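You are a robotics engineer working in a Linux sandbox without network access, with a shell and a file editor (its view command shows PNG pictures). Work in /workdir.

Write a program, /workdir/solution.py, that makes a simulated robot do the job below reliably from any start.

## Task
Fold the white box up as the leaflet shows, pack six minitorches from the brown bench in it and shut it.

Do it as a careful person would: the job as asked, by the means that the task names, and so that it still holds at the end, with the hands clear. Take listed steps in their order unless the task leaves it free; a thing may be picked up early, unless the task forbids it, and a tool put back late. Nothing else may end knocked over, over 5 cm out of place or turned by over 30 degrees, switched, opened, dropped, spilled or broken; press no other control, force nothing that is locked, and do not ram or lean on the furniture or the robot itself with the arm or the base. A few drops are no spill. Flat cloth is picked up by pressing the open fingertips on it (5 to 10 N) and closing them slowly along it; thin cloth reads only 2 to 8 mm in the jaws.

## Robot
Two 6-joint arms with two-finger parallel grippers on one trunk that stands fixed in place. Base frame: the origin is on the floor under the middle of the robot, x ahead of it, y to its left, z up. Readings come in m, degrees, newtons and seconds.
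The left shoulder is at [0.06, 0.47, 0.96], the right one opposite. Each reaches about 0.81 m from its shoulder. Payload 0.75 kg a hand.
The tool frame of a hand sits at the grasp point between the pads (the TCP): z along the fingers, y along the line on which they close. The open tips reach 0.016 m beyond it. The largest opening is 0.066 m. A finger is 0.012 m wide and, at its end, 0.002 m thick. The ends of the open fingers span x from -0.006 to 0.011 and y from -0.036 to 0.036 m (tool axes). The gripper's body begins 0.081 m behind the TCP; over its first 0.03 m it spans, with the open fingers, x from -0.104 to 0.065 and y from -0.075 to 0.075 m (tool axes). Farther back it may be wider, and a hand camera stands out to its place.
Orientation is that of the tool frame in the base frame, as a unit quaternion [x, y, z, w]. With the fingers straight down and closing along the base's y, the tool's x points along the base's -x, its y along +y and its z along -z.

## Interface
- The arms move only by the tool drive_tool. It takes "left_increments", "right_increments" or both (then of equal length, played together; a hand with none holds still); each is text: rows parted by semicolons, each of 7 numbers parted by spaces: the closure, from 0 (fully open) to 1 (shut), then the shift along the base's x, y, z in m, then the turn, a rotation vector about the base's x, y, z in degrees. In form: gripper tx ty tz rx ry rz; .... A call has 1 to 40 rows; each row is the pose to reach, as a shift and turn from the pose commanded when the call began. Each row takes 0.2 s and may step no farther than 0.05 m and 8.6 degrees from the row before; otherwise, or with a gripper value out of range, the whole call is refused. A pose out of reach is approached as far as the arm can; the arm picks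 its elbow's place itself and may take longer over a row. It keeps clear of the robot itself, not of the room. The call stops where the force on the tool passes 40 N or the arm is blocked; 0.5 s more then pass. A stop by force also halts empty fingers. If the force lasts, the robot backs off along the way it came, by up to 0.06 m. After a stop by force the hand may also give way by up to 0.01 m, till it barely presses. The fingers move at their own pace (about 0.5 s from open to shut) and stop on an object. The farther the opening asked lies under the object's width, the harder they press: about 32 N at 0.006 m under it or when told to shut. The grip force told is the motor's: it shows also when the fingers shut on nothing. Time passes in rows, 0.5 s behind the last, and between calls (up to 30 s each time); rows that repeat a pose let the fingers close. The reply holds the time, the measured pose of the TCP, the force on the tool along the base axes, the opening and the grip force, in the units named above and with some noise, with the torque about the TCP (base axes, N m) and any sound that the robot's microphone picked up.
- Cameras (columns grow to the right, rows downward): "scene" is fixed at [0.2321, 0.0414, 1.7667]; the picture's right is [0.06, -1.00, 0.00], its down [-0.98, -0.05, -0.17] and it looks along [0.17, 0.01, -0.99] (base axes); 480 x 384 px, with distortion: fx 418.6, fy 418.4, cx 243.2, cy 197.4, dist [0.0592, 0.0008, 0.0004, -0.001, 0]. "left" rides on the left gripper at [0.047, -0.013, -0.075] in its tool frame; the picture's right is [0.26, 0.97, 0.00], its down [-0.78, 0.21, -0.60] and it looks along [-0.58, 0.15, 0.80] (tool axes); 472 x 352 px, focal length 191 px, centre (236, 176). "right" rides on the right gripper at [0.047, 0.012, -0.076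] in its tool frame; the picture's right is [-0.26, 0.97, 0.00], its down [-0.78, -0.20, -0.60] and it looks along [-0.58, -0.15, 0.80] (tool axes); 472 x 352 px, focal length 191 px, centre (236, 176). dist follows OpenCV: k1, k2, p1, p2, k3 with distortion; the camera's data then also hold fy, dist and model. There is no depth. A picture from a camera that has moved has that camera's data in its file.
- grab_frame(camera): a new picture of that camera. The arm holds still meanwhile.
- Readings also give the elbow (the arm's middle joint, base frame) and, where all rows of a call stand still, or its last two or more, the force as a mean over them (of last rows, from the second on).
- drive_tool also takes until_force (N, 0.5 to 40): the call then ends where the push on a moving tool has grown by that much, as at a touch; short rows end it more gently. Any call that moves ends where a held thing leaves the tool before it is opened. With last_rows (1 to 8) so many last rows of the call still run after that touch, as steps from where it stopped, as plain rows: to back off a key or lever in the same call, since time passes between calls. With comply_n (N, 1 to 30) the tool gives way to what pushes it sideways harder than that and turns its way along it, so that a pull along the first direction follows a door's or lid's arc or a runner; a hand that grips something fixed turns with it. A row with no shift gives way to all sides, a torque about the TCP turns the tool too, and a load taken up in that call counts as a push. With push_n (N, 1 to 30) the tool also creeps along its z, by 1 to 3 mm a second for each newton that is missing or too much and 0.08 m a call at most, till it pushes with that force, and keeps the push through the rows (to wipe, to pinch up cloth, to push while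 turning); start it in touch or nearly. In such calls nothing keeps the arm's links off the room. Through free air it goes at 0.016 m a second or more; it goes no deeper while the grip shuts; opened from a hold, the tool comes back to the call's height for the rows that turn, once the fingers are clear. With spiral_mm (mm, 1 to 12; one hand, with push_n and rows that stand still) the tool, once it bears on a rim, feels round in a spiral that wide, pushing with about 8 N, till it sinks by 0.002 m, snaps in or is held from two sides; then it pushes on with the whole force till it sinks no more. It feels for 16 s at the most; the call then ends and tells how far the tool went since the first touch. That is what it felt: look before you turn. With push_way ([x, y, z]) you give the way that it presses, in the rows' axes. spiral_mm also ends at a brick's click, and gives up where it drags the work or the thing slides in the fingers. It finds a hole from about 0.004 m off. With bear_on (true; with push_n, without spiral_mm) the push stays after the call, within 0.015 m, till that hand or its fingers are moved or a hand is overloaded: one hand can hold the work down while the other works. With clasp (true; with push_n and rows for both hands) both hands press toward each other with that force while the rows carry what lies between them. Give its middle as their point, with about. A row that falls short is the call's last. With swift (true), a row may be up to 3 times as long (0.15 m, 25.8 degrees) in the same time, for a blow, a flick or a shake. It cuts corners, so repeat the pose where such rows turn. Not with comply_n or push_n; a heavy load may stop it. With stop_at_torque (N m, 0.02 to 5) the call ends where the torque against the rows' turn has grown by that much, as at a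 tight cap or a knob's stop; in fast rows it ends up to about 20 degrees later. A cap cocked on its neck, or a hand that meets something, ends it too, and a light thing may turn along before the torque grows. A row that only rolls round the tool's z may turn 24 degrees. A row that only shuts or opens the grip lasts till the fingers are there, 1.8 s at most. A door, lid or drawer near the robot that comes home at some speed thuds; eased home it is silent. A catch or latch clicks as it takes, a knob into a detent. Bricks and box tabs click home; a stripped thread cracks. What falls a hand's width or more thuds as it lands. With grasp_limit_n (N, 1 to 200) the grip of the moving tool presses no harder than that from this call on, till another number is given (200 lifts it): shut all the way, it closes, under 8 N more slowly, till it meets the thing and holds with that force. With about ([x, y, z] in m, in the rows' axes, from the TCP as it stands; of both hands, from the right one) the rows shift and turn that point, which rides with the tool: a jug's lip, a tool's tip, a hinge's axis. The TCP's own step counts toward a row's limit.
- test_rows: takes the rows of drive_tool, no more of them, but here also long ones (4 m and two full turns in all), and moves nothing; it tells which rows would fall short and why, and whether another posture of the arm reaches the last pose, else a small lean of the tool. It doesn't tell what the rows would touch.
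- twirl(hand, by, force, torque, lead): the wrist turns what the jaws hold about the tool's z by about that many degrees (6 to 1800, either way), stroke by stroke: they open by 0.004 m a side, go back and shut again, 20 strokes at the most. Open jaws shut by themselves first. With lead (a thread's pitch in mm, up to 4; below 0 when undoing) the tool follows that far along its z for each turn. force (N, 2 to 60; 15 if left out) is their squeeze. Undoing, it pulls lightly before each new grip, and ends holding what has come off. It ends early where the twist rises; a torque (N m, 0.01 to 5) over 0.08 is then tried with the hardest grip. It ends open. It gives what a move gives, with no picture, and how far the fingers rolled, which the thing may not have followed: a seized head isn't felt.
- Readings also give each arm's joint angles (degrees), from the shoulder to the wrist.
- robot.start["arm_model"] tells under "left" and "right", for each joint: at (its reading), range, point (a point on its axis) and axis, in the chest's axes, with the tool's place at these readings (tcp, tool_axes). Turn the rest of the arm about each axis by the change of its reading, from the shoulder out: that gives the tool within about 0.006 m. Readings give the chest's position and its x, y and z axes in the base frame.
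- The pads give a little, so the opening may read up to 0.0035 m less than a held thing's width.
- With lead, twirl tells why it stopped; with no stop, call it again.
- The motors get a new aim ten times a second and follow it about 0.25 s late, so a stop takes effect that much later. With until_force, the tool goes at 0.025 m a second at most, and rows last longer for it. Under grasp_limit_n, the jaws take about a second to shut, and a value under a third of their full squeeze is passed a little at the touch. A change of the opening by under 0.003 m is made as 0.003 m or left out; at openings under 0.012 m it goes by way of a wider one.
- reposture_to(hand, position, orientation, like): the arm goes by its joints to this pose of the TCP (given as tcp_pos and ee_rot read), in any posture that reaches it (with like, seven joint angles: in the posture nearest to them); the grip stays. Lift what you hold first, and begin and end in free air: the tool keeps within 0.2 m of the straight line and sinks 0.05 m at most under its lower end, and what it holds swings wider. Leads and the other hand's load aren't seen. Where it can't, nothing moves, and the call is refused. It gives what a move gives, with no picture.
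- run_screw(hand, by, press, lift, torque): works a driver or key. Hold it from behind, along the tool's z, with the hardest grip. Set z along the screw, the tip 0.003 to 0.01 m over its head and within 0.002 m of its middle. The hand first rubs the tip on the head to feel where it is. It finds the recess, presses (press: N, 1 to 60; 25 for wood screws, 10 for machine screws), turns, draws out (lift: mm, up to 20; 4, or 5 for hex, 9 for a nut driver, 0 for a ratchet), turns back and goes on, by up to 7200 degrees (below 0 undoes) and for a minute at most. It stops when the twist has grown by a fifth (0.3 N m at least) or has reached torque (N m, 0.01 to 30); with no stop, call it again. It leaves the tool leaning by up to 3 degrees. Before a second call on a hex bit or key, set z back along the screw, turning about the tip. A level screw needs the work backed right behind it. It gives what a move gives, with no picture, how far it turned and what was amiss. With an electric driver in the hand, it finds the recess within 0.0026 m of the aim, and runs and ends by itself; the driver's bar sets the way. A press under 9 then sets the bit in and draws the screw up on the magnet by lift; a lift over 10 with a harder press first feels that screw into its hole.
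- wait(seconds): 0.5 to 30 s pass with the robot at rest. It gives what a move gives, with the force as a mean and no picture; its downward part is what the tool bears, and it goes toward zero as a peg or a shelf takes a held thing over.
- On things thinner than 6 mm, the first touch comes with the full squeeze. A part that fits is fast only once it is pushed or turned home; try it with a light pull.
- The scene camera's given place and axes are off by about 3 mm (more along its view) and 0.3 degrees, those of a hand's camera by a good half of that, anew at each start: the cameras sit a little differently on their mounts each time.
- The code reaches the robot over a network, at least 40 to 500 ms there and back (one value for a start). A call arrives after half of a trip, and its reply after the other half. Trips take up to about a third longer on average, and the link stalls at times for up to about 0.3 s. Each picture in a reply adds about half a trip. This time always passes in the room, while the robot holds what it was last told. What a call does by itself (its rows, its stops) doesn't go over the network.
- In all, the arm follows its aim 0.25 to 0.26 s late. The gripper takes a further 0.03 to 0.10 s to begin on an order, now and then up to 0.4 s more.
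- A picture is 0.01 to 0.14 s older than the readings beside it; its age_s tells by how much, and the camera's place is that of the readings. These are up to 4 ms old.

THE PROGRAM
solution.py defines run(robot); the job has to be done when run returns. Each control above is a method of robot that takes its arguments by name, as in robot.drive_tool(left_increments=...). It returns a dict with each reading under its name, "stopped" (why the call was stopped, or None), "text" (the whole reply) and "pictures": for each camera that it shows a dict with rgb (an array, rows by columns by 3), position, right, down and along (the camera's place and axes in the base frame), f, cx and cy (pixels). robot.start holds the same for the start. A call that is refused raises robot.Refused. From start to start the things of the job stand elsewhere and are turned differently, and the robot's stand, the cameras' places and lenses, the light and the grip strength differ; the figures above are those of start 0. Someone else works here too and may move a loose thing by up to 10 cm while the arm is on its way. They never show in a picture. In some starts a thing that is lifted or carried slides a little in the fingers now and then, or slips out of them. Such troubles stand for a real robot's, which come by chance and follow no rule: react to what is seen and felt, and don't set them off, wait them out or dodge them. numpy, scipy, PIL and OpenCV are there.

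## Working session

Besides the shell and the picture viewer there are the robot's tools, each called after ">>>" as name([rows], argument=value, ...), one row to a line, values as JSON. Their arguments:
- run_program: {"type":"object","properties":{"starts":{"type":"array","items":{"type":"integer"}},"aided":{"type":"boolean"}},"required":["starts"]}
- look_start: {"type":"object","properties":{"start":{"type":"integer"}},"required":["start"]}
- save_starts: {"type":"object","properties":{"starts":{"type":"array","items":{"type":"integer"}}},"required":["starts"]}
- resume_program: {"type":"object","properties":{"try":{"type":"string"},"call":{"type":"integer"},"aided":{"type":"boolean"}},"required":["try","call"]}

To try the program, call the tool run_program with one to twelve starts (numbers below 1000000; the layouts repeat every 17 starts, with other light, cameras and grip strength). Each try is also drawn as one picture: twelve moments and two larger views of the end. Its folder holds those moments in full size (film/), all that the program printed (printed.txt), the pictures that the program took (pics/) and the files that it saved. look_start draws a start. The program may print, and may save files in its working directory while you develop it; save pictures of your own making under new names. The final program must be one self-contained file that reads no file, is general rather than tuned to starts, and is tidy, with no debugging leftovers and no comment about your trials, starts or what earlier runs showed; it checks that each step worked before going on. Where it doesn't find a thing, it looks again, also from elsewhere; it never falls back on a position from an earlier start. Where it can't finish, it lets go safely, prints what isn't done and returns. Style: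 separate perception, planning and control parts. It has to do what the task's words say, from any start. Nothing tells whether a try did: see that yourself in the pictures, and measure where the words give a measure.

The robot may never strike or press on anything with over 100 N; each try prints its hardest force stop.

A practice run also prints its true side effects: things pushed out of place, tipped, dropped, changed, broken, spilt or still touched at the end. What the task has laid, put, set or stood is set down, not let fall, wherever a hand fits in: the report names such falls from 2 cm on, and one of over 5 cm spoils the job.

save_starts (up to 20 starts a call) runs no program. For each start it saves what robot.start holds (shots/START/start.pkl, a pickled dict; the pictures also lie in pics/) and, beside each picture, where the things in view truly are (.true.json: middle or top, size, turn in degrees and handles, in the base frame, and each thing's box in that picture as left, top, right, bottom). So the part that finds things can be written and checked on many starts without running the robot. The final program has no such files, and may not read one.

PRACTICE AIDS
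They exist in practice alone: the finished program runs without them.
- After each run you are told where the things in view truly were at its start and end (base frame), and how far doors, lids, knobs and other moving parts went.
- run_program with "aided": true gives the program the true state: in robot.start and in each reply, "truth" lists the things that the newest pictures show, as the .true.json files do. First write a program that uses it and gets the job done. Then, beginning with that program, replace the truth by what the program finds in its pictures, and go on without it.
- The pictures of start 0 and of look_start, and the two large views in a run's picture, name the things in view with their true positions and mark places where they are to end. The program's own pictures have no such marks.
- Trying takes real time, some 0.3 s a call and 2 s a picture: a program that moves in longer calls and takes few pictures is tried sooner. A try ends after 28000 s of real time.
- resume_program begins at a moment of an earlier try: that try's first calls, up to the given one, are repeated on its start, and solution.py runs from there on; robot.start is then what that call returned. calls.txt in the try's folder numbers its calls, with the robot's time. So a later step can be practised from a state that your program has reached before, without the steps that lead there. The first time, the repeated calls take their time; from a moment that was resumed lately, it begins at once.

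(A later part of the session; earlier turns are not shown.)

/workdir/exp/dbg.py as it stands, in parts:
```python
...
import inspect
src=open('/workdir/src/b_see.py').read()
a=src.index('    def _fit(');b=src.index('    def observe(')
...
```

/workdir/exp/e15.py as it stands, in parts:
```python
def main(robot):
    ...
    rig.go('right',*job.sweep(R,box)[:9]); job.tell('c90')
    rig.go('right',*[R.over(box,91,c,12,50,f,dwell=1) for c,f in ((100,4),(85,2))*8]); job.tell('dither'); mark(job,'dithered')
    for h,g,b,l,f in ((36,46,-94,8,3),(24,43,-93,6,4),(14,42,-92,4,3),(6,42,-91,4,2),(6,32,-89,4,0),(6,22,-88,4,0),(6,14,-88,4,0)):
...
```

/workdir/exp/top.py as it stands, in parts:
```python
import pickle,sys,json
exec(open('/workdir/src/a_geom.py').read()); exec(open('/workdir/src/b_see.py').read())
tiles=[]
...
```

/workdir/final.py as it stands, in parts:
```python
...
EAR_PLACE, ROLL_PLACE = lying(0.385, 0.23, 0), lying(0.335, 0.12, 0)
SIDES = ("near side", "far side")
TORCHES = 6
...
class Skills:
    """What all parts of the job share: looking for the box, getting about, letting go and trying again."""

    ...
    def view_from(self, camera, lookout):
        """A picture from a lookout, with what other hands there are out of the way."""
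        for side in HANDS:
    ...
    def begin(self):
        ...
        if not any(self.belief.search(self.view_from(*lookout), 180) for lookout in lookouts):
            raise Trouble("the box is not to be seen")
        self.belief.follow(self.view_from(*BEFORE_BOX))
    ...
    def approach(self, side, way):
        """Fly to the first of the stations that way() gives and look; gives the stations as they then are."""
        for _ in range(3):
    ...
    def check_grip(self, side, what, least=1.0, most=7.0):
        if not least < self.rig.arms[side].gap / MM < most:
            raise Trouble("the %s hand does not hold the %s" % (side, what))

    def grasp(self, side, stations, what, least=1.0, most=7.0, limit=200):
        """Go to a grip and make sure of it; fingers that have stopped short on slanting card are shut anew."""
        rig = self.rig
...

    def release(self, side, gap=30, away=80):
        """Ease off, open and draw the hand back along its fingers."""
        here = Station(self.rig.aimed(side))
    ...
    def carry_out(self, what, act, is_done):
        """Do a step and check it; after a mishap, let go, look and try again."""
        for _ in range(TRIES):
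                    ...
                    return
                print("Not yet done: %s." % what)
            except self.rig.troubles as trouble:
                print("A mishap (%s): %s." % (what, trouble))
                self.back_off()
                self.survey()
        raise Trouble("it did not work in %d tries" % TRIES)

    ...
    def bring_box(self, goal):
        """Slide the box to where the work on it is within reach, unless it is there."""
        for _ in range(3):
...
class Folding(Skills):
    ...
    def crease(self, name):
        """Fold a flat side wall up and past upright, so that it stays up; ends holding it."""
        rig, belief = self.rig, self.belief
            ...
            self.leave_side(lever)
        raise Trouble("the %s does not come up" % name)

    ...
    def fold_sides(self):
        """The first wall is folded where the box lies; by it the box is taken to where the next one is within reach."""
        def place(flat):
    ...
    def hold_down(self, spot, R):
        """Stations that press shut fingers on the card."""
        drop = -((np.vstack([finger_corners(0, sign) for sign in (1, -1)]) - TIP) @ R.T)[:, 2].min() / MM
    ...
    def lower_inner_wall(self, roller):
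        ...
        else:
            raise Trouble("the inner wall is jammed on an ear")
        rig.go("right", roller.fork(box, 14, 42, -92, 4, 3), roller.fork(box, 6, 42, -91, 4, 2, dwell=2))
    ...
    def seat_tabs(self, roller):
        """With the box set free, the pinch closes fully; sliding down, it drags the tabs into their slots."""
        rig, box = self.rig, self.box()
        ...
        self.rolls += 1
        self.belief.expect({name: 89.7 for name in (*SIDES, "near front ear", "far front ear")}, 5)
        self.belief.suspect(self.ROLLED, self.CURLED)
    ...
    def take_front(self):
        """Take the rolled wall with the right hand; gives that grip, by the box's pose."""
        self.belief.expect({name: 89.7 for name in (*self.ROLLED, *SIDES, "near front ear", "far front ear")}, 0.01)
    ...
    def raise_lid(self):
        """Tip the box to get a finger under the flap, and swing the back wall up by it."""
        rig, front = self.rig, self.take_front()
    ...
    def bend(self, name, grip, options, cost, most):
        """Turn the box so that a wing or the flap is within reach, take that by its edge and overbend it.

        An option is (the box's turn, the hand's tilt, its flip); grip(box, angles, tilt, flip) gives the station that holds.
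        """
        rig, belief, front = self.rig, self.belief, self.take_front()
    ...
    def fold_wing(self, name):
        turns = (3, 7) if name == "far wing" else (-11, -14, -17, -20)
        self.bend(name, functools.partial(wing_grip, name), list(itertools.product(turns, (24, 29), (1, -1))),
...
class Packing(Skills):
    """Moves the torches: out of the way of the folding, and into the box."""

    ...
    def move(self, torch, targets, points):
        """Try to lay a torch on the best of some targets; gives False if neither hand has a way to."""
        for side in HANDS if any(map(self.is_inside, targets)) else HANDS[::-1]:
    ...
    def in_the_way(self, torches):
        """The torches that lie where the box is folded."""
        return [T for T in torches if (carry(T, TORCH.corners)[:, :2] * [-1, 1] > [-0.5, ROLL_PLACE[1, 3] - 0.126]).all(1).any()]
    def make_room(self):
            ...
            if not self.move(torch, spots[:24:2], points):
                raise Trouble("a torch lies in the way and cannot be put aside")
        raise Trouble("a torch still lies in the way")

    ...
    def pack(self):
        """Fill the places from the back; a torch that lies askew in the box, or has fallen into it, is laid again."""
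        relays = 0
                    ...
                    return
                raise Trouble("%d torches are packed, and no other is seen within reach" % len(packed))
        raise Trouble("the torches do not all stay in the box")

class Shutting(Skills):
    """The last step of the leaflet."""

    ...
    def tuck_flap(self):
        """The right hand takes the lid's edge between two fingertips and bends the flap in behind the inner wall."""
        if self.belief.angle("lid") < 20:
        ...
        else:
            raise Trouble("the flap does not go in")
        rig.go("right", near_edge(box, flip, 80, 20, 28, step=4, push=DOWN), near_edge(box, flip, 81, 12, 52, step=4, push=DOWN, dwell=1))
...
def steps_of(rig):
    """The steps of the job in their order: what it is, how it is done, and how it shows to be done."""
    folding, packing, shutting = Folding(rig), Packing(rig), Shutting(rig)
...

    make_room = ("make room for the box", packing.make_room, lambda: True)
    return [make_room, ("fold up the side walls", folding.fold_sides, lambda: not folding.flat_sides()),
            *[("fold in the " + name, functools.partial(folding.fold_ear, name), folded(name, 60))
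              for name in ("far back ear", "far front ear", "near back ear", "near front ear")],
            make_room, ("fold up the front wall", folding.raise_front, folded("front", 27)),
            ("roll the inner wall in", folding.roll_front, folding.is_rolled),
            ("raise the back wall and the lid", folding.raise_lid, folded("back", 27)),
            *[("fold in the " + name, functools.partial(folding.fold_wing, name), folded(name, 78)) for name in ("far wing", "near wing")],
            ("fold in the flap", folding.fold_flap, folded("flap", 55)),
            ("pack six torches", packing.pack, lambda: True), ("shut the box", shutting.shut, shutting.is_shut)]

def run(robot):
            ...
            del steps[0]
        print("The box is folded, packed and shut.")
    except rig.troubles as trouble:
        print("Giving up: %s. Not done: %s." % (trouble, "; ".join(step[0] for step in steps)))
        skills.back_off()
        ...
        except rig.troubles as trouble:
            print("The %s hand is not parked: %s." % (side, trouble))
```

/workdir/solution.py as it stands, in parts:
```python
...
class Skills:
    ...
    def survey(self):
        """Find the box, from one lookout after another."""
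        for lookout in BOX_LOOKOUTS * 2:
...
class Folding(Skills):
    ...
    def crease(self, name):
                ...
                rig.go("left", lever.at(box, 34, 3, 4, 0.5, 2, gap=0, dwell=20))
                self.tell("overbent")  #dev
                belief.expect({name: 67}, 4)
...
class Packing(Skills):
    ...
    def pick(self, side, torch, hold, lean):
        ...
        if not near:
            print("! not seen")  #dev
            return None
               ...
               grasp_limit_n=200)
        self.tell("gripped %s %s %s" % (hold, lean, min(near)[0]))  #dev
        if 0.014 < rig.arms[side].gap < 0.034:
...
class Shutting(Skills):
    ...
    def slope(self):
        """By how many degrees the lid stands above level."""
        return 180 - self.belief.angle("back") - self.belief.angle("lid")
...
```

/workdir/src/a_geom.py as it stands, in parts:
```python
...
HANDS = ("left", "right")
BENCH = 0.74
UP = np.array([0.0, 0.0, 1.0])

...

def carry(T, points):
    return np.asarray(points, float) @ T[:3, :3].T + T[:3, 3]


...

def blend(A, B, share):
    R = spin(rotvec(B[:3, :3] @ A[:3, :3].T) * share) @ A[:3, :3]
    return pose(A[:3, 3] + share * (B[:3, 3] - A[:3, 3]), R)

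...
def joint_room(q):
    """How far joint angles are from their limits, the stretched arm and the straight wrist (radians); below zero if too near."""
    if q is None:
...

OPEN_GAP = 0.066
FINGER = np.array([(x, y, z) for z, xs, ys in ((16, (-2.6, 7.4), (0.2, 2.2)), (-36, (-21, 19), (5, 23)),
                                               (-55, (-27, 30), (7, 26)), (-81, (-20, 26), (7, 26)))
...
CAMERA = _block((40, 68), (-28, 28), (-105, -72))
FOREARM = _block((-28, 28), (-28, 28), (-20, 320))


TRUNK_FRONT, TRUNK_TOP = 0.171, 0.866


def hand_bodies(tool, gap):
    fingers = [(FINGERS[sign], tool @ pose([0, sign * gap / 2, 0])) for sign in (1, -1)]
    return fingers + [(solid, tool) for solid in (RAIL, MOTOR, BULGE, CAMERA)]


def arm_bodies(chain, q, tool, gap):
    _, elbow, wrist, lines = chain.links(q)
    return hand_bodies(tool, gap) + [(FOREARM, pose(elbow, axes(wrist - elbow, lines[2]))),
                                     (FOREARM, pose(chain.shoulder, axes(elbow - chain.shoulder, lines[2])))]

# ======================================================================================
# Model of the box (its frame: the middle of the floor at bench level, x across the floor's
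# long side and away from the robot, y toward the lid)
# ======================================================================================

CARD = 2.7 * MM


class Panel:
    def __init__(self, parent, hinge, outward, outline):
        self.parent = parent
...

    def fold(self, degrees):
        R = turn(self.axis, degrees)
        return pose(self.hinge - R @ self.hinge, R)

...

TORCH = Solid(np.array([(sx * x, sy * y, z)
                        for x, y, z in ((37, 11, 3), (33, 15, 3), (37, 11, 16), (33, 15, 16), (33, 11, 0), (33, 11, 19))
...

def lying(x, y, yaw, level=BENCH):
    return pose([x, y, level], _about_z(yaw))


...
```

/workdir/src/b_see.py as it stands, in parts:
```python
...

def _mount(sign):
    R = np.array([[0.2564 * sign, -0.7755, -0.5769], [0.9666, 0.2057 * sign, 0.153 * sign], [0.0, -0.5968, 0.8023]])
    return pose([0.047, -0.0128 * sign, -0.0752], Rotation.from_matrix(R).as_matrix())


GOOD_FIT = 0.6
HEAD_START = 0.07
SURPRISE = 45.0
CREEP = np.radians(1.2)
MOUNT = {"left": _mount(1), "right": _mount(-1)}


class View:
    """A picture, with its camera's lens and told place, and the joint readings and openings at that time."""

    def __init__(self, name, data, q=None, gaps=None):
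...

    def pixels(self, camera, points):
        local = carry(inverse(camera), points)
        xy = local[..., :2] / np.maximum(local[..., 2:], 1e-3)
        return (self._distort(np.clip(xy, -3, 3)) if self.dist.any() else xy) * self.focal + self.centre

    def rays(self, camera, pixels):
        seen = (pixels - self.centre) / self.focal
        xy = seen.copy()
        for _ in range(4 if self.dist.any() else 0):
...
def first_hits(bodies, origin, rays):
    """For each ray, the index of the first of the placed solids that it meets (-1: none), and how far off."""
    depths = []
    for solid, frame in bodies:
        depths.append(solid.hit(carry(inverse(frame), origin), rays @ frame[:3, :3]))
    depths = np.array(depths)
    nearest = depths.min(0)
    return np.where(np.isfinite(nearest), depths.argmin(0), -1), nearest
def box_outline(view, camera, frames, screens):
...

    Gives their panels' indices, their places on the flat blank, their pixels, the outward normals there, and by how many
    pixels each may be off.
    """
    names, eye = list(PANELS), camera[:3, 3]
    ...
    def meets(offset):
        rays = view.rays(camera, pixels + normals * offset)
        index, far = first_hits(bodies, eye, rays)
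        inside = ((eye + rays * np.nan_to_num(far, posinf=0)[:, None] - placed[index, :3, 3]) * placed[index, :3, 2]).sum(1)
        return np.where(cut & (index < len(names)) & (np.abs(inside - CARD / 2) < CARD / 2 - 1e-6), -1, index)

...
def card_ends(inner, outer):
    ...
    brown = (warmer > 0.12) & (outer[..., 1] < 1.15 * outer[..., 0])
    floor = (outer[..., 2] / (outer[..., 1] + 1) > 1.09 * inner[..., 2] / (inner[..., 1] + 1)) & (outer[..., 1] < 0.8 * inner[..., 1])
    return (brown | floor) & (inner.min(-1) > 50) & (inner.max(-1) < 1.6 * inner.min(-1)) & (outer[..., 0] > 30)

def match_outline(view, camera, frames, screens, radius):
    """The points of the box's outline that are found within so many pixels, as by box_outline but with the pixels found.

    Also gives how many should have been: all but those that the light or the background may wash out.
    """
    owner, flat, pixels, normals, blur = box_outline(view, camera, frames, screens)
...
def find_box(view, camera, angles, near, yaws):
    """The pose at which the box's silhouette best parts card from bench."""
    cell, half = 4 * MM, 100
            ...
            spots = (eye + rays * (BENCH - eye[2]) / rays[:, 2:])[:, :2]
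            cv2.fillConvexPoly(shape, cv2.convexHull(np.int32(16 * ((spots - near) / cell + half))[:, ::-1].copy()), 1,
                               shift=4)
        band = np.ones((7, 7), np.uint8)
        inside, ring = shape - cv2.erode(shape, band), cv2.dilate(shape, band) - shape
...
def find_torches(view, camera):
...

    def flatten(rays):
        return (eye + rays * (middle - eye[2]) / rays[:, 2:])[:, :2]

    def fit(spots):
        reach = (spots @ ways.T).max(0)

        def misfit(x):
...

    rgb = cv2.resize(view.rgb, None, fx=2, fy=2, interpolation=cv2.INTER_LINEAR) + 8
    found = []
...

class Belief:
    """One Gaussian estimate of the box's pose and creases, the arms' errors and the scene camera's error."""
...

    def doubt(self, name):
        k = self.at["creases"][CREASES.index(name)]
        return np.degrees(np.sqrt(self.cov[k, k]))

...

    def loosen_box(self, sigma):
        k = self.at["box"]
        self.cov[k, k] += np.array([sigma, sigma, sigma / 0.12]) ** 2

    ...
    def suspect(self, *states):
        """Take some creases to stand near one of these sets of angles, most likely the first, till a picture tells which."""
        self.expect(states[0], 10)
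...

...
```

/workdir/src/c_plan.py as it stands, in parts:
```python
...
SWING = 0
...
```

```bash
cd /workdir && cat > /tmp/ed.py <<'EOF'
exec(open('/workdir/exp/sub.py').read())
A='a_geom.py'
sub(A,'''BENCH = 0.74
''','''BENCH = 0.74  # the height of the bench's top
''')
sub(A,'''    """How far joint angles are from their limits, the stretched arm and the straight wrist (radians); below zero if too near."""''',
'''    """How far (radians) the joints are from their limits, a stretched arm and a straight wrist; below 0 if too near."""''')
sub(A,'''def carry(T, points):
''','''def carry(T, points):
    """Points given in the frame T, in the frame that T is given in."""
''')
sub(A,'''def blend(A, B, share):
''','''def blend(A, B, share):
    """The pose that share of the way from A to B."""
''')
sub(A,'''def wrap''','''def wrap''') if False else None
sub(A,'''OPEN_GAP = 0.066
FINGER =''','''# The hand's parts in the tool's frame; TIP is the point between the fingertips.
OPEN_GAP = 0.066
FINGER =''')
sub(A,'''FOREARM = _block((-28, 28), (-28, 28), (-20, 320))


TRUNK_FRONT''','''LIMB = _block((-28, 28), (-28, 28), (-20, 320))
TRUNK_FRONT''')
sub(A,'''def hand_bodies(tool, gap):
''','''def hand_bodies(tool, gap):
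    """The hand as pairs of a solid and its pose, the two fingers first."""
''')
sub(A,'''def arm_bodies(chain, q, tool, gap):
''','''def arm_bodies(chain, q, tool, gap):
    """The hand's bodies, then the forearm and the upper arm."""
''')
sub(A,'''[(FOREARM, pose(elbow, axes(wrist - elbow, lines[2]))),
                                     (FOREARM, pose(''','''[(LIMB, pose(elbow, axes(wrist - elbow, lines[2]))),
                                     (LIMB, pose(''')
sub(A,'''# Model of the box (its frame: the middle of the floor at bench level, x across the floor's
# long side and away from the robot, y toward the lid)''','''# Models of the box and the torches (the box's frame: the middle of its floor at bench
# level, x from the near side wall to the far one, y from the front wall toward the lid)''')
sub(A,'''CARD = 2.7 * MM


class Panel:
''','''CARD = 2.7 * MM  # its thickness


class Panel:
    """A face of the flat blank (in millimetres), creased to its parent; rim holds points along its edges."""

''')
sub(A,'''    def fold(self, degrees):
''','''    def fold(self, degrees):
        """The motion that folds it up about its crease."""
''')
between(A,'TORCH = Solid(','def lying(','''TORCH_CORNERS = ((37, 11, 3), (33, 15, 3), (37, 11, 16), (33, 15, 16), (33, 11, 0), (33, 11, 19))
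TORCH = Solid(np.array([(sx * x, sy * y, z) for x, y, z in TORCH_CORNERS for sx in (1, -1) for sy in (1, -1)]) * MM)


''')
sub(A,'''def lying(x, y, yaw, level=BENCH):
''','''def lying(x, y, yaw, level=BENCH):
    """The pose of a thing that lies level, turned by yaw radians."""
''')

B='b_see.py'
sub(B,'''def _mount(sign):
''','''def _mount(sign):
    """The nominal pose of a hand's camera in the tool's frame."""
''')
sub(B,'''GOOD_FIT = 0.6
HEAD_START = 0.07
SURPRISE = 45.0
CREEP = np.radians(1.2)
MOUNT = {"left": _mount(1), "right": _mount(-1)}
''','''MOUNT = {"left": _mount(1), "right": _mount(-1)}
GOOD_FIT = 0.6  # the share of the box's outline that a picture has to show where it is expected
HEAD_START = 0.07  # added to that share for the likeliest of several states of the box
SURPRISE = 45.0  # the squared Mahalanobis distance beyond which a fit is not believed
CREEP = np.radians(1.2)  # how far a folded crease may wander between two pictures
''')
sub(B,'''    def pixels(self, camera, points):
''','''    def pixels(self, camera, points):
        """Where points show if the camera is at that pose."""
''')
sub(B,'''    def rays(self, camera, pixels):
''','''    def rays(self, camera, pixels):
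        """The directions in which pixels look if the camera is at that pose."""
''')
sub(B,'''    depths = []
    for solid, frame in bodies:
        depths.append(solid.hit(carry(inverse(frame), origin), rays @ frame[:3, :3]))
    depths = np.array(depths)
''','''    depths = np.array([solid.hit(carry(inverse(frame), origin), rays @ frame[:3, :3]) for solid, frame in bodies])
''')
sub(B,'''    Gives their panels' indices, their places on the flat blank, their pixels, the outward normals there, and by how many
    pixels each may be off.
''','''    Gives their panels' indices, their places on the flat blank, their pixels, the outward normals there, and by how
    many pixels each may be off. Screens are the placed solids that may hide them.
''')
sub(B,'''        rays = view.rays(camera, pixels + normals * offset)
        index, far = first_hits(bodies, eye, rays)
        inside = ((eye + rays * np.nan_to_num(far, posinf=0)[:, None] - placed[index, :3, 3]) * placed[index, :3, 2]).sum(1)
''','''        """The index of the body that shows so many pixels off each point; -1 for the background and for cut edges."""
        rays = view.rays(camera, pixels + normals * offset)
        index, far = first_hits(bodies, eye, rays)
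        spots = eye + rays * np.nan_to_num(far, posinf=0)[:, None]
        inside = ((spots - placed[index, :3, 3]) * placed[index, :3, 2]).sum(1)
''')
sub(B,'''    floor = (outer[..., 2] / (outer[..., 1] + 1) > 1.09 * inner[..., 2] / (inner[..., 1] + 1)) & (outer[..., 1] < 0.8 * inner[..., 1])
''','''    bluer = outer[..., 2] / (outer[..., 1] + 1) > 1.09 * inner[..., 2] / (inner[..., 1] + 1)
    floor = bluer & (outer[..., 1] < 0.8 * inner[..., 1])
''')
sub(B,'''    """The points of the box's outline that are found within so many pixels, as by box_outline but with the pixels found.

    Also gives how many should have been: all but those that the light or the background may wash out.
''','''    """Those points of box_outline that are found within a radius (pixels), with the pixels at which they are found.

    Also gives how many should have been found: all but those that the light or the background may wash out.
''')
sub(B,'''    """The pose at which the box's silhouette best parts card from bench."""''','''    """The pose, turned by one of the yaws, at which the box's silhouette best parts card from bench."""''')
sub(B,'''            cv2.fillConvexPoly(shape, cv2.convexHull(np.int32(16 * ((spots - near) / cell + half))[:, ::-1].copy()), 1,
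                               shift=4)
''','''            cells = np.int32(16 * ((spots - near) / cell + half))[:, ::-1].copy()
            cv2.fillConvexPoly(shape, cv2.convexHull(cells), 1, shift=4)
''')
between(B,'''    rgb = cv2.resize(view.rgb, None, fx=2''','''class Belief:''','''    def panels_in(green):
        """The spots of each solar panel within a patch of green."""
        corners = cv2.convexHull(np.int32(np.argwhere(green)[:, ::-1]))
        hull = cv2.fillConvexPoly(np.zeros(green.shape, np.uint8), corners, 1) > 0
        dark = hull & (rgb[..., 1] < 0.45 * np.median(rgb[green, 1])) & (rgb[..., 2] > 0.85 * rgb[..., 0])
        patches = parts(cv2.morphologyEx(np.uint8(dark), cv2.MORPH_OPEN, np.ones((3, 3))))
        return [spots for spots in map(spots_of, patches) if area(spots) > 250]

    rgb = cv2.resize(view.rgb, None, fx=2, fy=2, interpolation=cv2.INTER_LINEAR) + 8
    found = []
    for green in parts(rgb[..., 1] > 1.45 * np.maximum(rgb[..., 0], rgb[..., 2])):
        spots = spots_of(green)
        panels, groups = panels_in(green) if area(spots) > 3600 else [], [spots]
        if len(panels) > 1:
            owner = np.argmin([off_panel(spots, panel) for panel in panels], 0)
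            groups = [spots[owner == k] for k in range(len(panels))]
        found += [fit(group) for group in groups if area(group) > 400]
    return found


''')
sub(B,'''    def flatten(rays):
''','''    def flatten(rays):
        """Where rays pass the height of a torch's middle."""
''')
sub(B,'''    def fit(spots):
''','''    def fit(spots):
        """The pose at which a torch's silhouette reaches as far as the spots in every direction."""
''')
sub(B,'''        """Take some creases to stand near one of these sets of angles, most likely the first, till a picture tells which."""''',
'''        """Take some creases to stand near one of these sets of angles, likely the first, till a picture tells which."""''')
sub(B,'''        """Learn from the box's outline in a picture; gives False, and learns nothing, where it does not fit the belief."""''',
'''        """Learn from the box's outline in a picture; gives False, and learns nothing, where it does not fit."""''')
sub(B,'''    def doubt(self, name):
''','''    def doubt(self, name):
        """The standard deviation of a crease's angle."""
''')
sub(B,'''    def loosen_box(self, sigma):
''','''    def loosen_box(self, sigma):
        """Allow for the box having moved by about that much."""
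''')
sub(B,'''    def _forget_local(self, side, q):
''','''    def _forget_local(self, side, q):
        """The part of an arm's error that belongs to one posture fades as the arm leaves it."""
''')
sub(B,'''"""The solids of both hands and forearms, where they are believed to be."""''','''"""The solids of both arms, where they are believed to be."""''')
EOF
python3 /tmp/ed.py; sed -n 75,135p src/c_plan.py | head -0; awk 'length>120 && !/#dev$/ {print FILENAME":"FNR": "$0}' src/a_geom.py src/b_see.py
```

```text
(no output)
```

```bash
cd /workdir && cat > /tmp/ed.py <<'EOF'
exec(open('/workdir/exp/sub.py').read())
C='c_plan.py'
sub(C,'''# Planning (places are given in millimetres, in a frame that is named with them)''','''# Planning (places and openings are given in millimetres, in a frame that is named with
# them, angles in degrees and pushes in newtons)''')
sub(C,'''SWING = 0
TOP = CARD / MM
''','''SWING = 0  # as a station's step: go by the joints
TOP = CARD / MM  # the height of flat card
''')
sub(C,'''    That point goes there in a straight line, by step metres a row; with step SWING the arm goes by its joints.
''','''    That point goes there in a straight line, by step metres a row, and stays for dwell rows.
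''')
between(C,'def raised(T,','def hand_axes(','''def shifted(s, millimetres, gap=None, step=30):
    """A station off another one, along the base's axes."""
    return Station(pose(np.asarray(millimetres, float) * MM) @ s.T, None if gap is None else gap * MM, step=step * MM)


def raised(s, millimetres, gap=None, step=30):
    return shifted(s, UP * millimetres, gap, step)


def drawn_back(s, millimetres, gap=None, step=30):
    return shifted(s, -s.T[:3, 2] * millimetres, gap, step)


''')
sub(C,'''def shifted(s, millimetres, gap=None, step=30):
    return Station(pose(np.asarray(millimetres, float) * MM) @ s.T, None if gap is None else gap * MM, step=step * MM)


def wall_grip''','def wall_grip')
sub(C,'''def drawn_back(s, millimetres, gap=None, step=30):
    return shifted(s, -s.T[:3, 2] * millimetres, gap, step)


def horn''','def horn')
sub(C,'raised(grip.T, HOVER + 10)','raised(grip, HOVER + 10)')
sub('e_job.py','raised(grip(self.box()).T, 2), raised(grip(goal).T, 2, step=15)','raised(grip(self.box()), 2), raised(grip(goal), 2, step=15)')
sub('e_job.py','raised(lever.at_edge(self.box(), 0, 5, 75).T, 0, 66)','raised(lever.at_edge(self.box(), 0, 5, 75), 0, 66)')
sub(C,'''def rim_points(frames, but=()):
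''','''def rim_points(frames, but=()):
    """Points on the edges of the box's panels."""
''')
sub(C,'''def body_points(bodies, spacing=0.02):
''','''def body_points(bodies, spacing=0.02):
    """Points on the edges of placed solids."""
''')
sub(C,'''            least = min(room(belief.tool(side, a + (b - a) * share))
                        for a, b in zip(path, path[1:]) for share in np.arange(1, 12) / 12)
''','''            passed = [a + (b - a) * share for a, b in zip(path, path[1:]) for share in np.arange(1, 12) / 12]
            least = min(room(belief.tool(side, joints)) for joints in passed)
''')
sub(C,'''    WIDTH = 48.1
    INSET = 8.0
    STROKE = 42.0
''','''    WIDTH = 48.1  # of the wall
    INSET = 8.0  # of the pivot finger from the crease
    STROKE = 42.0  # the hand's lean at the end
''')
between(C,'''        R = hand_axes(0, lean, self.tilt, self.flip)
        return station(box @ self.local, (-inset''','''    def at_edge(''','''        R, spot = hand_axes(0, lean, self.tilt, self.flip), (-inset - 2, 0, TOP + height)
        point = (low_corner(R), -self.flip * (span / 2 + 2.2), 16)
        return station(box @ self.local, spot, R, point, span if gap is None else gap, DOWN * press, **pace)

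''')
sub(C,'''    def span(self, degrees):
''','''    def span(self, degrees):
        """The opening from the pivot finger to the free edge of a wall at that angle."""
''')
sub(C,'''    def extremes(self, box):
''','''    def extremes(self, box):
        """The stations that ask most of the arm."""
''')
sub(C,'''    def extremes(self, start, end):
''','''    def extremes(self, start, end):
        """The stations that ask most of the arm."""
''')
sub(C,'''    """Raises the front wall from below its free edge and rolls the inner wall over, with the leading finger of a hand."""

    ALONG = -175.0
''','''    """Raises the front wall from below its free edge and rolls the inner wall over, with a hand's leading finger."""

    ALONG = -175.0  # where on the flat blank the fingertip pushes
''')
sub(C,'''        """The upright hand tilts along the wall for reach, the leaning one the other way so that the wrist stays bent."""''',
'''        """The upright hand tilts along the wall for reach, the leaning one the other way to keep the wrist bent."""''')
between(C,'''        return station(box, self.spot(front, curl, -189, tip)''','''    def pinch(self''','''        point, push = (2.4, self.flip * (2.2 + 0.42 * reach), 16 - reach), box[:3, :3] @ [0, 0.8, 0.6] * force
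        return station(box, self.spot(front, curl, -189, tip) + shift, self.axes(lean), point, 0, push, **how)

    def over(self, box, front, curl, lean, gap, force, **how):
        """The leading fingertip pushes on the inner wall."""
        R = self.axes(lean)
        point = (low_corner(R), self.flip * (gap / 2 + np.interp(curl, [70, 110], [2.2, 0.2])), 16)
        push = box[:3, :3] @ [0, sin(front + curl) * (curl < 120), cos(min(front + curl, 230))] * force
        return station(box, self.spot(front, curl, self.ALONG), R, point, gap, push, 8, **how)

    def fork(self, box, height, gap, back=-88.0, lean=0.0, force=0.0, **how):
        """The fingers stand astride the rolled wall, the trailing one at its back."""
        R = self.axes(lean)
        point = (low_corner(R), -self.flip * gap / 2, 16)
        return station(box, (self.across, back, height), R, point, gap, DOWN * force, 8, **how)

''')
between(C,'''    return station(box, outside({"back": back, "lid": lid}, "flap", along)''','''def flap_grip''','''    spot = outside({"back": back, "lid": lid}, "flap", along) + UP * height
    return station(box, spot, R, (2.4, -flip * gap / 2, 16), gap, **how)


def wing_grip(name, box, angles, tilt, flip, **how):
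    """The station that has a wing of the lid between the pads."""
    side = PANELS[name].outward[0]
    return pinching(unfold(angles, box)[name], (side * 130, 269), (0, -1), flip, -side * tilt, **how)


''')
between(C,'''    return station(box, (0, -78.5, 51 + lift)''','''def near_edge''','''    point = (2.4, flip * gap / 2, 16 - reach)
    return station(box, (0, -78.5, 51 + lift), hand_axes(90, 38, 0, flip), point, gap, **how)


def on_lid(box, flip, back, lid, along, height=0.0, **how):
    """The shut fingertips are on the outside of the lid, along from its crease."""
    R = hand_axes(90, np.interp(back + lid, [45, 100, 140], [-76, -54, -42]), 0, flip)
    spot = outside({"back": back, "lid": lid}, "lid", 134.7 + along, height)
    return station(box, spot, R, (2.4, -flip * 1.2, 16), 0, **how)


def behind_lid(box, flip, slack, height, lean, gap, **how):
    """One fingertip is behind the upright back wall, the other on the half-shut lid."""
    point = (2.4, flip * gap / 2, 16)
    return station(box, (0, 87.85 + slack, height), hand_axes(90, -lean, 0, flip), point, gap, **how)


''')
sub(C,'''PLACES = [pose([x * MM, y * MM, CARD]) for y in (44, 3, -38) for x in (41, -41)]
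HALF_TURN = pose(R=turn(UP, 180))
HOVER = 55
''','''PLACES = [pose([x * MM, y * MM, CARD]) for y in (44, 3, -38) for x in (41, -41)]  # of the torches, in the box's frame
HALF_TURN = pose(R=turn(UP, 180))
HOVER = 55  # the height over a torch from which the hand looks at it
''')
between(C,'''            room = min(solid.distance(carry(inverse(frame), points)).min()
                       for solid, frame in hand_bodies(grip.T''','''            value +=''','''            room = distance_to(hand_bodies(grip.T, gap * MM)[:2], points)
''')
between(C,'''def clearance(bodies, points):''','''def room_along''','''def distance_to(bodies, points):
    return min(solid.distance(carry(inverse(frame), points)).min() for solid, frame in bodies)


def clearance(bodies, points):
    """The least distance of placed solids from the bench, the trunk and the given points."""
    x, _, z = body_points(bodies).T
    return min(z.min() - BENCH, np.maximum(x - TRUNK_FRONT, z - TRUNK_TOP).min(), distance_to(bodies, points))


''')
between(C,'''    """The best way for a hand to lay a torch on one''','''def torch_points''','''    """The best way to lay a torch on one of the targets: (hold, lean at the start, target, lean there), or None."""
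    takes, found = torch_grips(belief, side, torch, points, 44), []
    for target in [T @ turned for T in targets for turned in (np.eye(4), HALF_TURN) if takes]:
        for hold, (value, last_lean) in torch_grips(belief, side, target, points, 36).items():
            if hold not in takes:
                continue
            first_value, lean = takes[hold]
            start, end = torch_grip(torch, *hold, lean, HOVER).T, torch_grip(target, *hold, last_lean, HOVER).T
            way = [Station(blend(start, end, share)) for share in np.linspace(0, 1, 7)]
            if room_along(belief.chains[side], way) > 0.03:
                found.append((value + first_value - angle_between(start, end) / 200, (hold, lean, target, last_lean)))
    return max(found, key=lambda entry: entry[0])[1] if found else None


''')

D='d_ctl.py'
sub(D,'''STIFFNESS = np.array([75.0, 230.0, 225.0, 60.0, 58.0, 20.0])
LEAST_GAP_CHANGE = 3.2 * MM
ROW_SHIFT, ROW_TURN = 0.049, 8.4
''','''STIFFNESS = np.array([75.0, 230.0, 225.0, 60.0, 58.0, 20.0])  # of the joints, in N m per radian
LEAST_GAP_CHANGE = 3.2 * MM  # that the gripper follows
ROW_SHIFT, ROW_TURN = 0.049, 8.4  # the most that one row may step
''')
sub(D,'''    def tool(self, side):
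''','''    def tool(self, side):
        """Where the tool truly is."""
''')
sub(D,'''    def aimed(self, side):
''','''    def aimed(self, side):
        """Where the tool is meant to be."""
''')
sub(D,'''    def error(self, side):
''','''    def error(self, side):
        """By how much the fingertips are off their aim, as when something stops them."""
''')
sub(D,'''    def solve(self, side, T):
''','''    def solve(self, side, T):
        """The joint readings for a true pose."""
''')
sub(D,'''        pace = max(max(np.linalg.norm(B[:3, 3] - A[:3, 3]) / 0.036, angle_between(A, B) / 6.8)
                   for A, B in zip(path, path[1:]))
''','''        pace = max(max(np.linalg.norm((B - A)[:3, 3]) / 0.036, angle_between(A, B) / 6.8)
                   for A, B in zip(path, path[1:]))
''')
sub(D,'''    def track(self, side, stations, counts=None):
''','''    def track(self, side, stations, counts=None):
        """The rows that lead through the stations, if need be so many to each."""
''')
sub(D,'''                rows.append((q, gap + (last.gap - gap) * left, station.push + (last.push - station.push) * left,
                             station.point))
''','''                push = station.push + (last.push - station.push) * left
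                rows.append((q, gap + (last.gap - gap) * left, push, station.point))
''')
sub(D,'''        """Run rows for one hand or for both; a call that ends as a held thing leaves is taken up again, unless unbroken."""''',
'''        """Run rows for one hand or both; a call that ends as a held thing leaves is taken up again, unless unbroken."""''')
sub(D,'''    def move(self, left=None, right=None, **options):
''','''    def move(self, left=None, right=None, **options):
        """Each hand passes its stations at its own pace."""
''')
sub(D,'''        counts = np.max([list(map(self._rows_needed, [self._present(side), *way], way)) for side, way in ways.items()],
                        0)
        self.play({side: self.track(side, way, list(counts)) for side, way in ways.items()}, **options)
''','''        needs = [list(map(self._rows_needed, [self._present(side), *way], way)) for side, way in ways.items()]
        self.play({side: self.track(side, way, list(np.max(needs, 0))) for side, way in ways.items()}, **options)
''')
between(D,'''    def settle(self, *sides''','''XXXX''','') if False else None
s=open('/workdir/src/d_ctl.py').read(); i=s.index('    def settle(self')
s=s[:i]+'''    def settle(self, side, within=1.0 * MM):
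        """In free air, bring the fingertips to where they are aimed."""
        arm = self.arms[side]
        for _ in range(2):
            if np.linalg.norm(self.error(side)) > within:
                arm.correct()
                self.play({side: [(arm.goal, arm.asked_gap, NO_PUSH, TIP)]})
'''
open('/workdir/src/d_ctl.py','w').write(s)
EOF
python3 /tmp/ed.py; grep -n "settle(\|duet(" src/e_job.py;  awk 'length>120 && !/#dev$/ {print FILENAME":"FNR": "$0}' src/c_plan.py src/d_ctl.py
```

```text
198:        rig.settle("left")
349:        rig.duet([grip(tipped(box, tip), step=12, push=-1.5 * box[:3, 1]) for box, _, _, tip in steps],
439:        rig.settle("right")
518:        rig.settle("left")
586:        rig.settle(side, within=1.5 * MM)
597:        rig.settle(side, within=1.5 * MM)
```

```bash
cd /workdir && cat > src/e_job.py <<'EOF'


# ======================================================================================
# The job
# ======================================================================================

TORCHES = 6
TRIES = 6
SIDES = ("near side", "far side")
FLIPS = (1, -1)

# Where the box is taken so that the arms reach their work: for the ears, and for all that follows.
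EAR_PLACE, ROLL_PLACE = lying(0.385, 0.23, 0), lying(0.335, 0.12, 0)
PARK = {side: gaze([0.26, 0.52 * sign, 1.05], 0) for side, sign in zip(HANDS, (1, -1))}

# A lookout is a camera and the station of its hand.
SCENE = ("scene", None)
OVER_BOX = ("left", gaze([0.29, 0.125, 1.05], 0))
BEFORE_BOX = ("right", gaze([0.32, -0.08, 1.03], 90, 6))
BOX_LOOKOUTS = [("left", gaze([0.29, 0.2, 1.03], 0)), SCENE, ("left", gaze([0.38, 0.33, 1.12], -90, 6)), BEFORE_BOX]
TORCH_LOOKOUTS = [SCENE, ("right", gaze([0.4, -0.25, 1.09], 90, 6)), ("right", gaze([0.32, -0.13, 1.1], 0, 6)),
                  ("left", gaze([0.3, 0.16, 1.08], -45, 6))]


def combinations(*choices):
    return list(itertools.product(*choices))


class Skills:
    """What all parts of the job share: looking for the box, getting about, letting go and trying again."""

    def __init__(self, rig):
        self.rig, self.belief = rig, rig.belief
        self.poor_views = []

    def box(self):
        return self.belief.box()

    def obstacles(self, side):
        """Points on the box and on the other arm."""
        other = other_hand(side)
        arm = self.rig.arms[other]
        bodies = arm_bodies(arm.chain, arm.q, self.rig.tool(other), arm.gap)[:-1]
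        return np.concatenate([rim_points(self.belief.frames()), body_points(bodies)])

    def best_flip(self, side, way):
        """Which way round a hand has more room for the stations that way(flip) gives."""
        return max(FLIPS, key=lambda flip: room_along(self.belief.chains[side], way(flip)))

    def fly(self, side, end):
        """Go through free air to a station, unless the hand is there."""
        arm = self.rig.arms[side]
        if np.abs(self.rig.solve(side, end.T) - arm.goal).max() > 0.02 or end.gap not in (None, arm.asked_gap):
            self.rig.go(side, *airway(self.belief, side, arm.goal, arm.gap, end, self.obstacles(side)))

    def view_from(self, camera, lookout):
        """A picture from a lookout, with what other hands there are out of the way."""
        for side in HANDS:
            if side != camera:
                self.fly(side, PARK[side])
        if lookout:
            self.fly(camera, lookout)
        return self.rig.picture(camera)

    def begin(self):
        """Learn how the hands' cameras sit, clear the view and find the box, however it lies."""
        rig = self.rig
        for side in HANDS:
            self.belief.mounts[side] = find_mount(View(side, rig.robot.start["pictures"][side]))
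            with contextlib.suppress(rig.robot.Refused):
                rig.anchor(side, PARK[side].T)
        self.belief.place_box(EAR_PLACE)
        if not any(self.belief.search(self.view_from(*lookout), 180) for lookout in (SCENE, *BOX_LOOKOUTS)):
            raise Trouble("the box is not to be seen")
        self.belief.follow(self.view_from(*BEFORE_BOX))
        self.survey()

    def survey(self):
        """Find the box, from one lookout after another."""
        for lookout in BOX_LOOKOUTS * 2:
            view = self.view_from(*lookout)
            if self.belief.follow(view) or self.belief.search(view, 60):
                return
        raise Trouble("the box is not to be seen")

    def sight(self, side):
        """Make sure with a hand's camera of where the box is; where that fails even after a survey, the survey counts."""
        rig, q = self.rig, self.rig.arms[side].q
        if any(self.belief.follow(rig.picture(side)) for _ in range(2)):
            return
        if not any(np.abs(q - poor).max() < 0.15 for poor in self.poor_views):
            self.poor_views.append(q)
            raise Trouble("the box is not seen where it was")

    def approach(self, side, way):
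        """Fly to the first of the stations that way() gives and look; gives the stations as they then are."""
        for _ in range(3):
            first = way()[0]
            self.fly(side, first)
            self.sight(side)
            stations = way()
            if np.linalg.norm((stations[0].T - first.T)[:3, 3]) < 0.012:
                break
        return stations

    def check_grip(self, side, what, least=1.0, most=7.0):
        if not least < self.rig.arms[side].gap / MM < most:
            raise Trouble("the %s hand does not hold the %s" % (side, what))

    def grasp(self, side, stations, what, least=1.0, most=7.0, limit=200):
        """Go to a grip and make sure of it; fingers that have stopped short on slanting card are shut anew."""
        rig = self.rig
        rig.go(side, *stations, grasp_limit_n=limit)
        for _ in range(2):
            if rig.squeeze(side) < 10:
                self.tell("slack")  #dev
                rig.go(side, drawn_back(stations[-1], 0, rig.arms[side].gap / MM + 5), stations[-1])
        self.tell("took " + what)  #dev
        self.check_grip(side, what, least, most)

    def release(self, side, gap=30, away=80):
        """Ease off, open and draw the hand back along its fingers."""
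        here = Station(self.rig.aimed(side))
        self.rig.go(side, here, drawn_back(here, 0, gap), drawn_back(here, away))
        self.belief.loosen_box(3 * MM)

    def back_off(self):
        """Let go of everything, whatever the hands were at, and draw them back as far as they can go."""
        for side in HANDS[::-1]:
            if self.rig.tool(side)[2, 3] < BENCH + 0.25:
                for away in (70, 30, 0):
                    with contextlib.suppress(*self.rig.troubles):
                        self.release(side, min(self.rig.arms[side].gap / MM + 18, 66), away)
                        break
        self.belief.loosen_box(0.01)

    def carry_out(self, what, act, is_done):
        """Do a step and check it; after a mishap, let go, look and try again."""
        for _ in range(TRIES):
            try:
                act()
                self.survey()
                if is_done():
                    return
                print("Not yet done: %s." % what)
            except self.rig.troubles as trouble:
                print("A mishap (%s): %s." % (what, trouble))
                self.back_off()
                self.survey()
        raise Trouble("it did not work in %d tries" % TRIES)

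    def take_side(self, names, places, goal):
        """Take a side wall with the left hand so that it can go on to the goal; gives that grip, by the box's pose."""
        name, along, flip = choose(self.belief, "left", combinations(names, places, FLIPS),
                                   lambda option: [wall_grip(box, *option) for box in (self.box(), goal)],
                                   self.obstacles("left"), lambda option: 0.5 * wall_grip(goal, *option).T[1, 0])

        def grip(box, **how):
            return wall_grip(box, name, along, flip, **how)

        def way():
            box = self.box()
            out = box[:3, :3] @ PANELS[name].outward * np.clip((90 - self.belief.angle(name)) / 2, 0, 12)
            return [shifted(grip(box), out + 70 * UP, 30 + 2.2 * np.linalg.norm(out)), shifted(grip(box), out),
                    grip(box, gap=14), grip(box, gap=0, dwell=3)]

        self.grasp("left", self.approach("left", way), name)
        return grip

    def bring_box(self, goal):
        """Slide the box to where the work on it is within reach, unless it is there."""
        for _ in range(3):
            off = inverse(goal) @ self.box()
            if np.linalg.norm(off[:2, 3]) < 0.014 and abs(heading(off)) < np.radians(5):
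                return
            grip = self.take_side([name for name in SIDES if self.belief.angle(name) > 50], (0, 35, -35), goal)
            self.rig.go("left", raised(grip(self.box()), 2), raised(grip(goal), 2, step=15), grip(goal, dwell=1))
            self.belief.place_box(goal, 8 * MM)
            self.release("left", 36)
            self.survey()


class Folding(Skills):
    """The steps of the leaflet, up to the open box. Card springs back, so each crease is bent well past its angle."""

    # For an ear: where on the flat blank it is pinched (two numbers), how far it is bent, and where it then rests.
    EARS = {"front": (126, 114, 140, 78), "back": (130, 123, 165, 89)}
    # The front wall when its tabs are home, the creases that it then holds square, and the wall when it springs out.
    ROLLED = {"front": 89.7, "ridge": 89.7, "inner": 89.7}
    SQUARED = {name: 89.7 for name in (*SIDES, "near front ear", "far front ear")}
    CURLED = {"front": 50, "ridge": 54, "inner": 39}

    def __init__(self, rig):
        super().__init__(rig)
        self.is_curled, self.rolls = False, 0

    # ---- side walls

    def flat_sides(self):
        return [name for name in SIDES if self.belief.angle(name) < 56]

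    def plan_lever(self, names):
        levers = [Lever(*option) for option in combinations(names, (-30, 0, 30, 55), (0, -12, 12, -24, 24), FLIPS)]
        return choose(self.belief, "left", levers, lambda lever: lever.extremes(self.box()), self.obstacles("left"),
                      lambda lever: abs(lever.tilt) / 30 + 10 * (lever.name == "far side"))

    def pinch_edge(self, lever, rest, lean):
        """Catch the edge of a wall that rests at an angle; gives False where it slides up in the pinch by itself."""
        rig, span, flat = self.rig, lever.span(rest), rest < lever.FLAT
        box = self.box()
        rig.go("left", lever.at_edge(box, rest, 5, 14), lever.at_edge(box, rest, 5, 4, step=5))
        rig.settle("left")
        if flat:
            rig.go("left", lever.at_edge(box, rest, 5, 0, 3, step=3), lever.at_edge(box, rest, -3.5, 0, 3, step=3))
            self.belief.shift_box(-3.5 * MM * (box @ lever.local)[:3, 0])
        box = self.box()
        rig.go("left", lever.at(box, lean, span + 5 * (not flat), 20, step=3),
               lever.at(box, lean, span - 2, 20, gap=span - 11, dwell=3), grasp_limit_n=9)
        self.tell("pinched")  #dev
        return rest <= 22 or (rig.squeeze("left") >= 5 and rig.arms["left"].gap / MM >= span - 9)

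    def stroke(self, lever, rest):
        """Pinch a wall's edge, lean with it and leave it; gives False, with the pinch kept, if no lean is needed."""
        rig, span, lean = self.rig, lever.span(rest), lever.level() if rest < lever.FLAT else 1
        if not self.pinch_edge(lever, rest, lean):
            return False
        box, gap = self.box(), rig.arms["left"].gap / MM
        press, inset = 20 + np.clip(0.8 * (22 - rig.force("left")[2]), -3, 10), lever.INSET - (span - 2 - gap).clip(0, 5)
        leans = np.r_[lean, lean + 1.5, np.linspace(lean + 4, lever.STROKE, 9)]
        way = [lever.at(box, degrees, gap - 0.3 * k, press, inset=inset, gap=max(span - 14.3 - 3.3 * k, 5))
               for k, degrees in enumerate(leans)]
        way[-1].dwell = 20
        rig.go("left", *way, unbroken=True)
        self.tell("stroke")  #dev
        gap = max(rig.arms["left"].gap / MM + 4, 30)
        rig.go("left", lever.at(box, 24, gap, 8), lever.at(box, 24, gap, height=5), lever.at(box, 20, 66, height=8),
               lever.at(box, 0, 66, height=45))
        self.belief.loosen_box(4 * MM)
        return True

    def crease(self, name):
        """Fold a flat side wall up and past upright, so that it stays up; ends holding it."""
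        rig, belief = self.rig, self.belief
        for _ in range(8):
            lever = self.plan_lever([name])
            self.approach("left", lambda: [raised(lever.at_edge(self.box(), 0, 5, 75), 0, 66)])
            rest = max(belief.angle(name), 0)
            belief.suspect(*[{name: degrees} for degrees in (20, 0, 40, 62)])
            if self.stroke(lever, rest):
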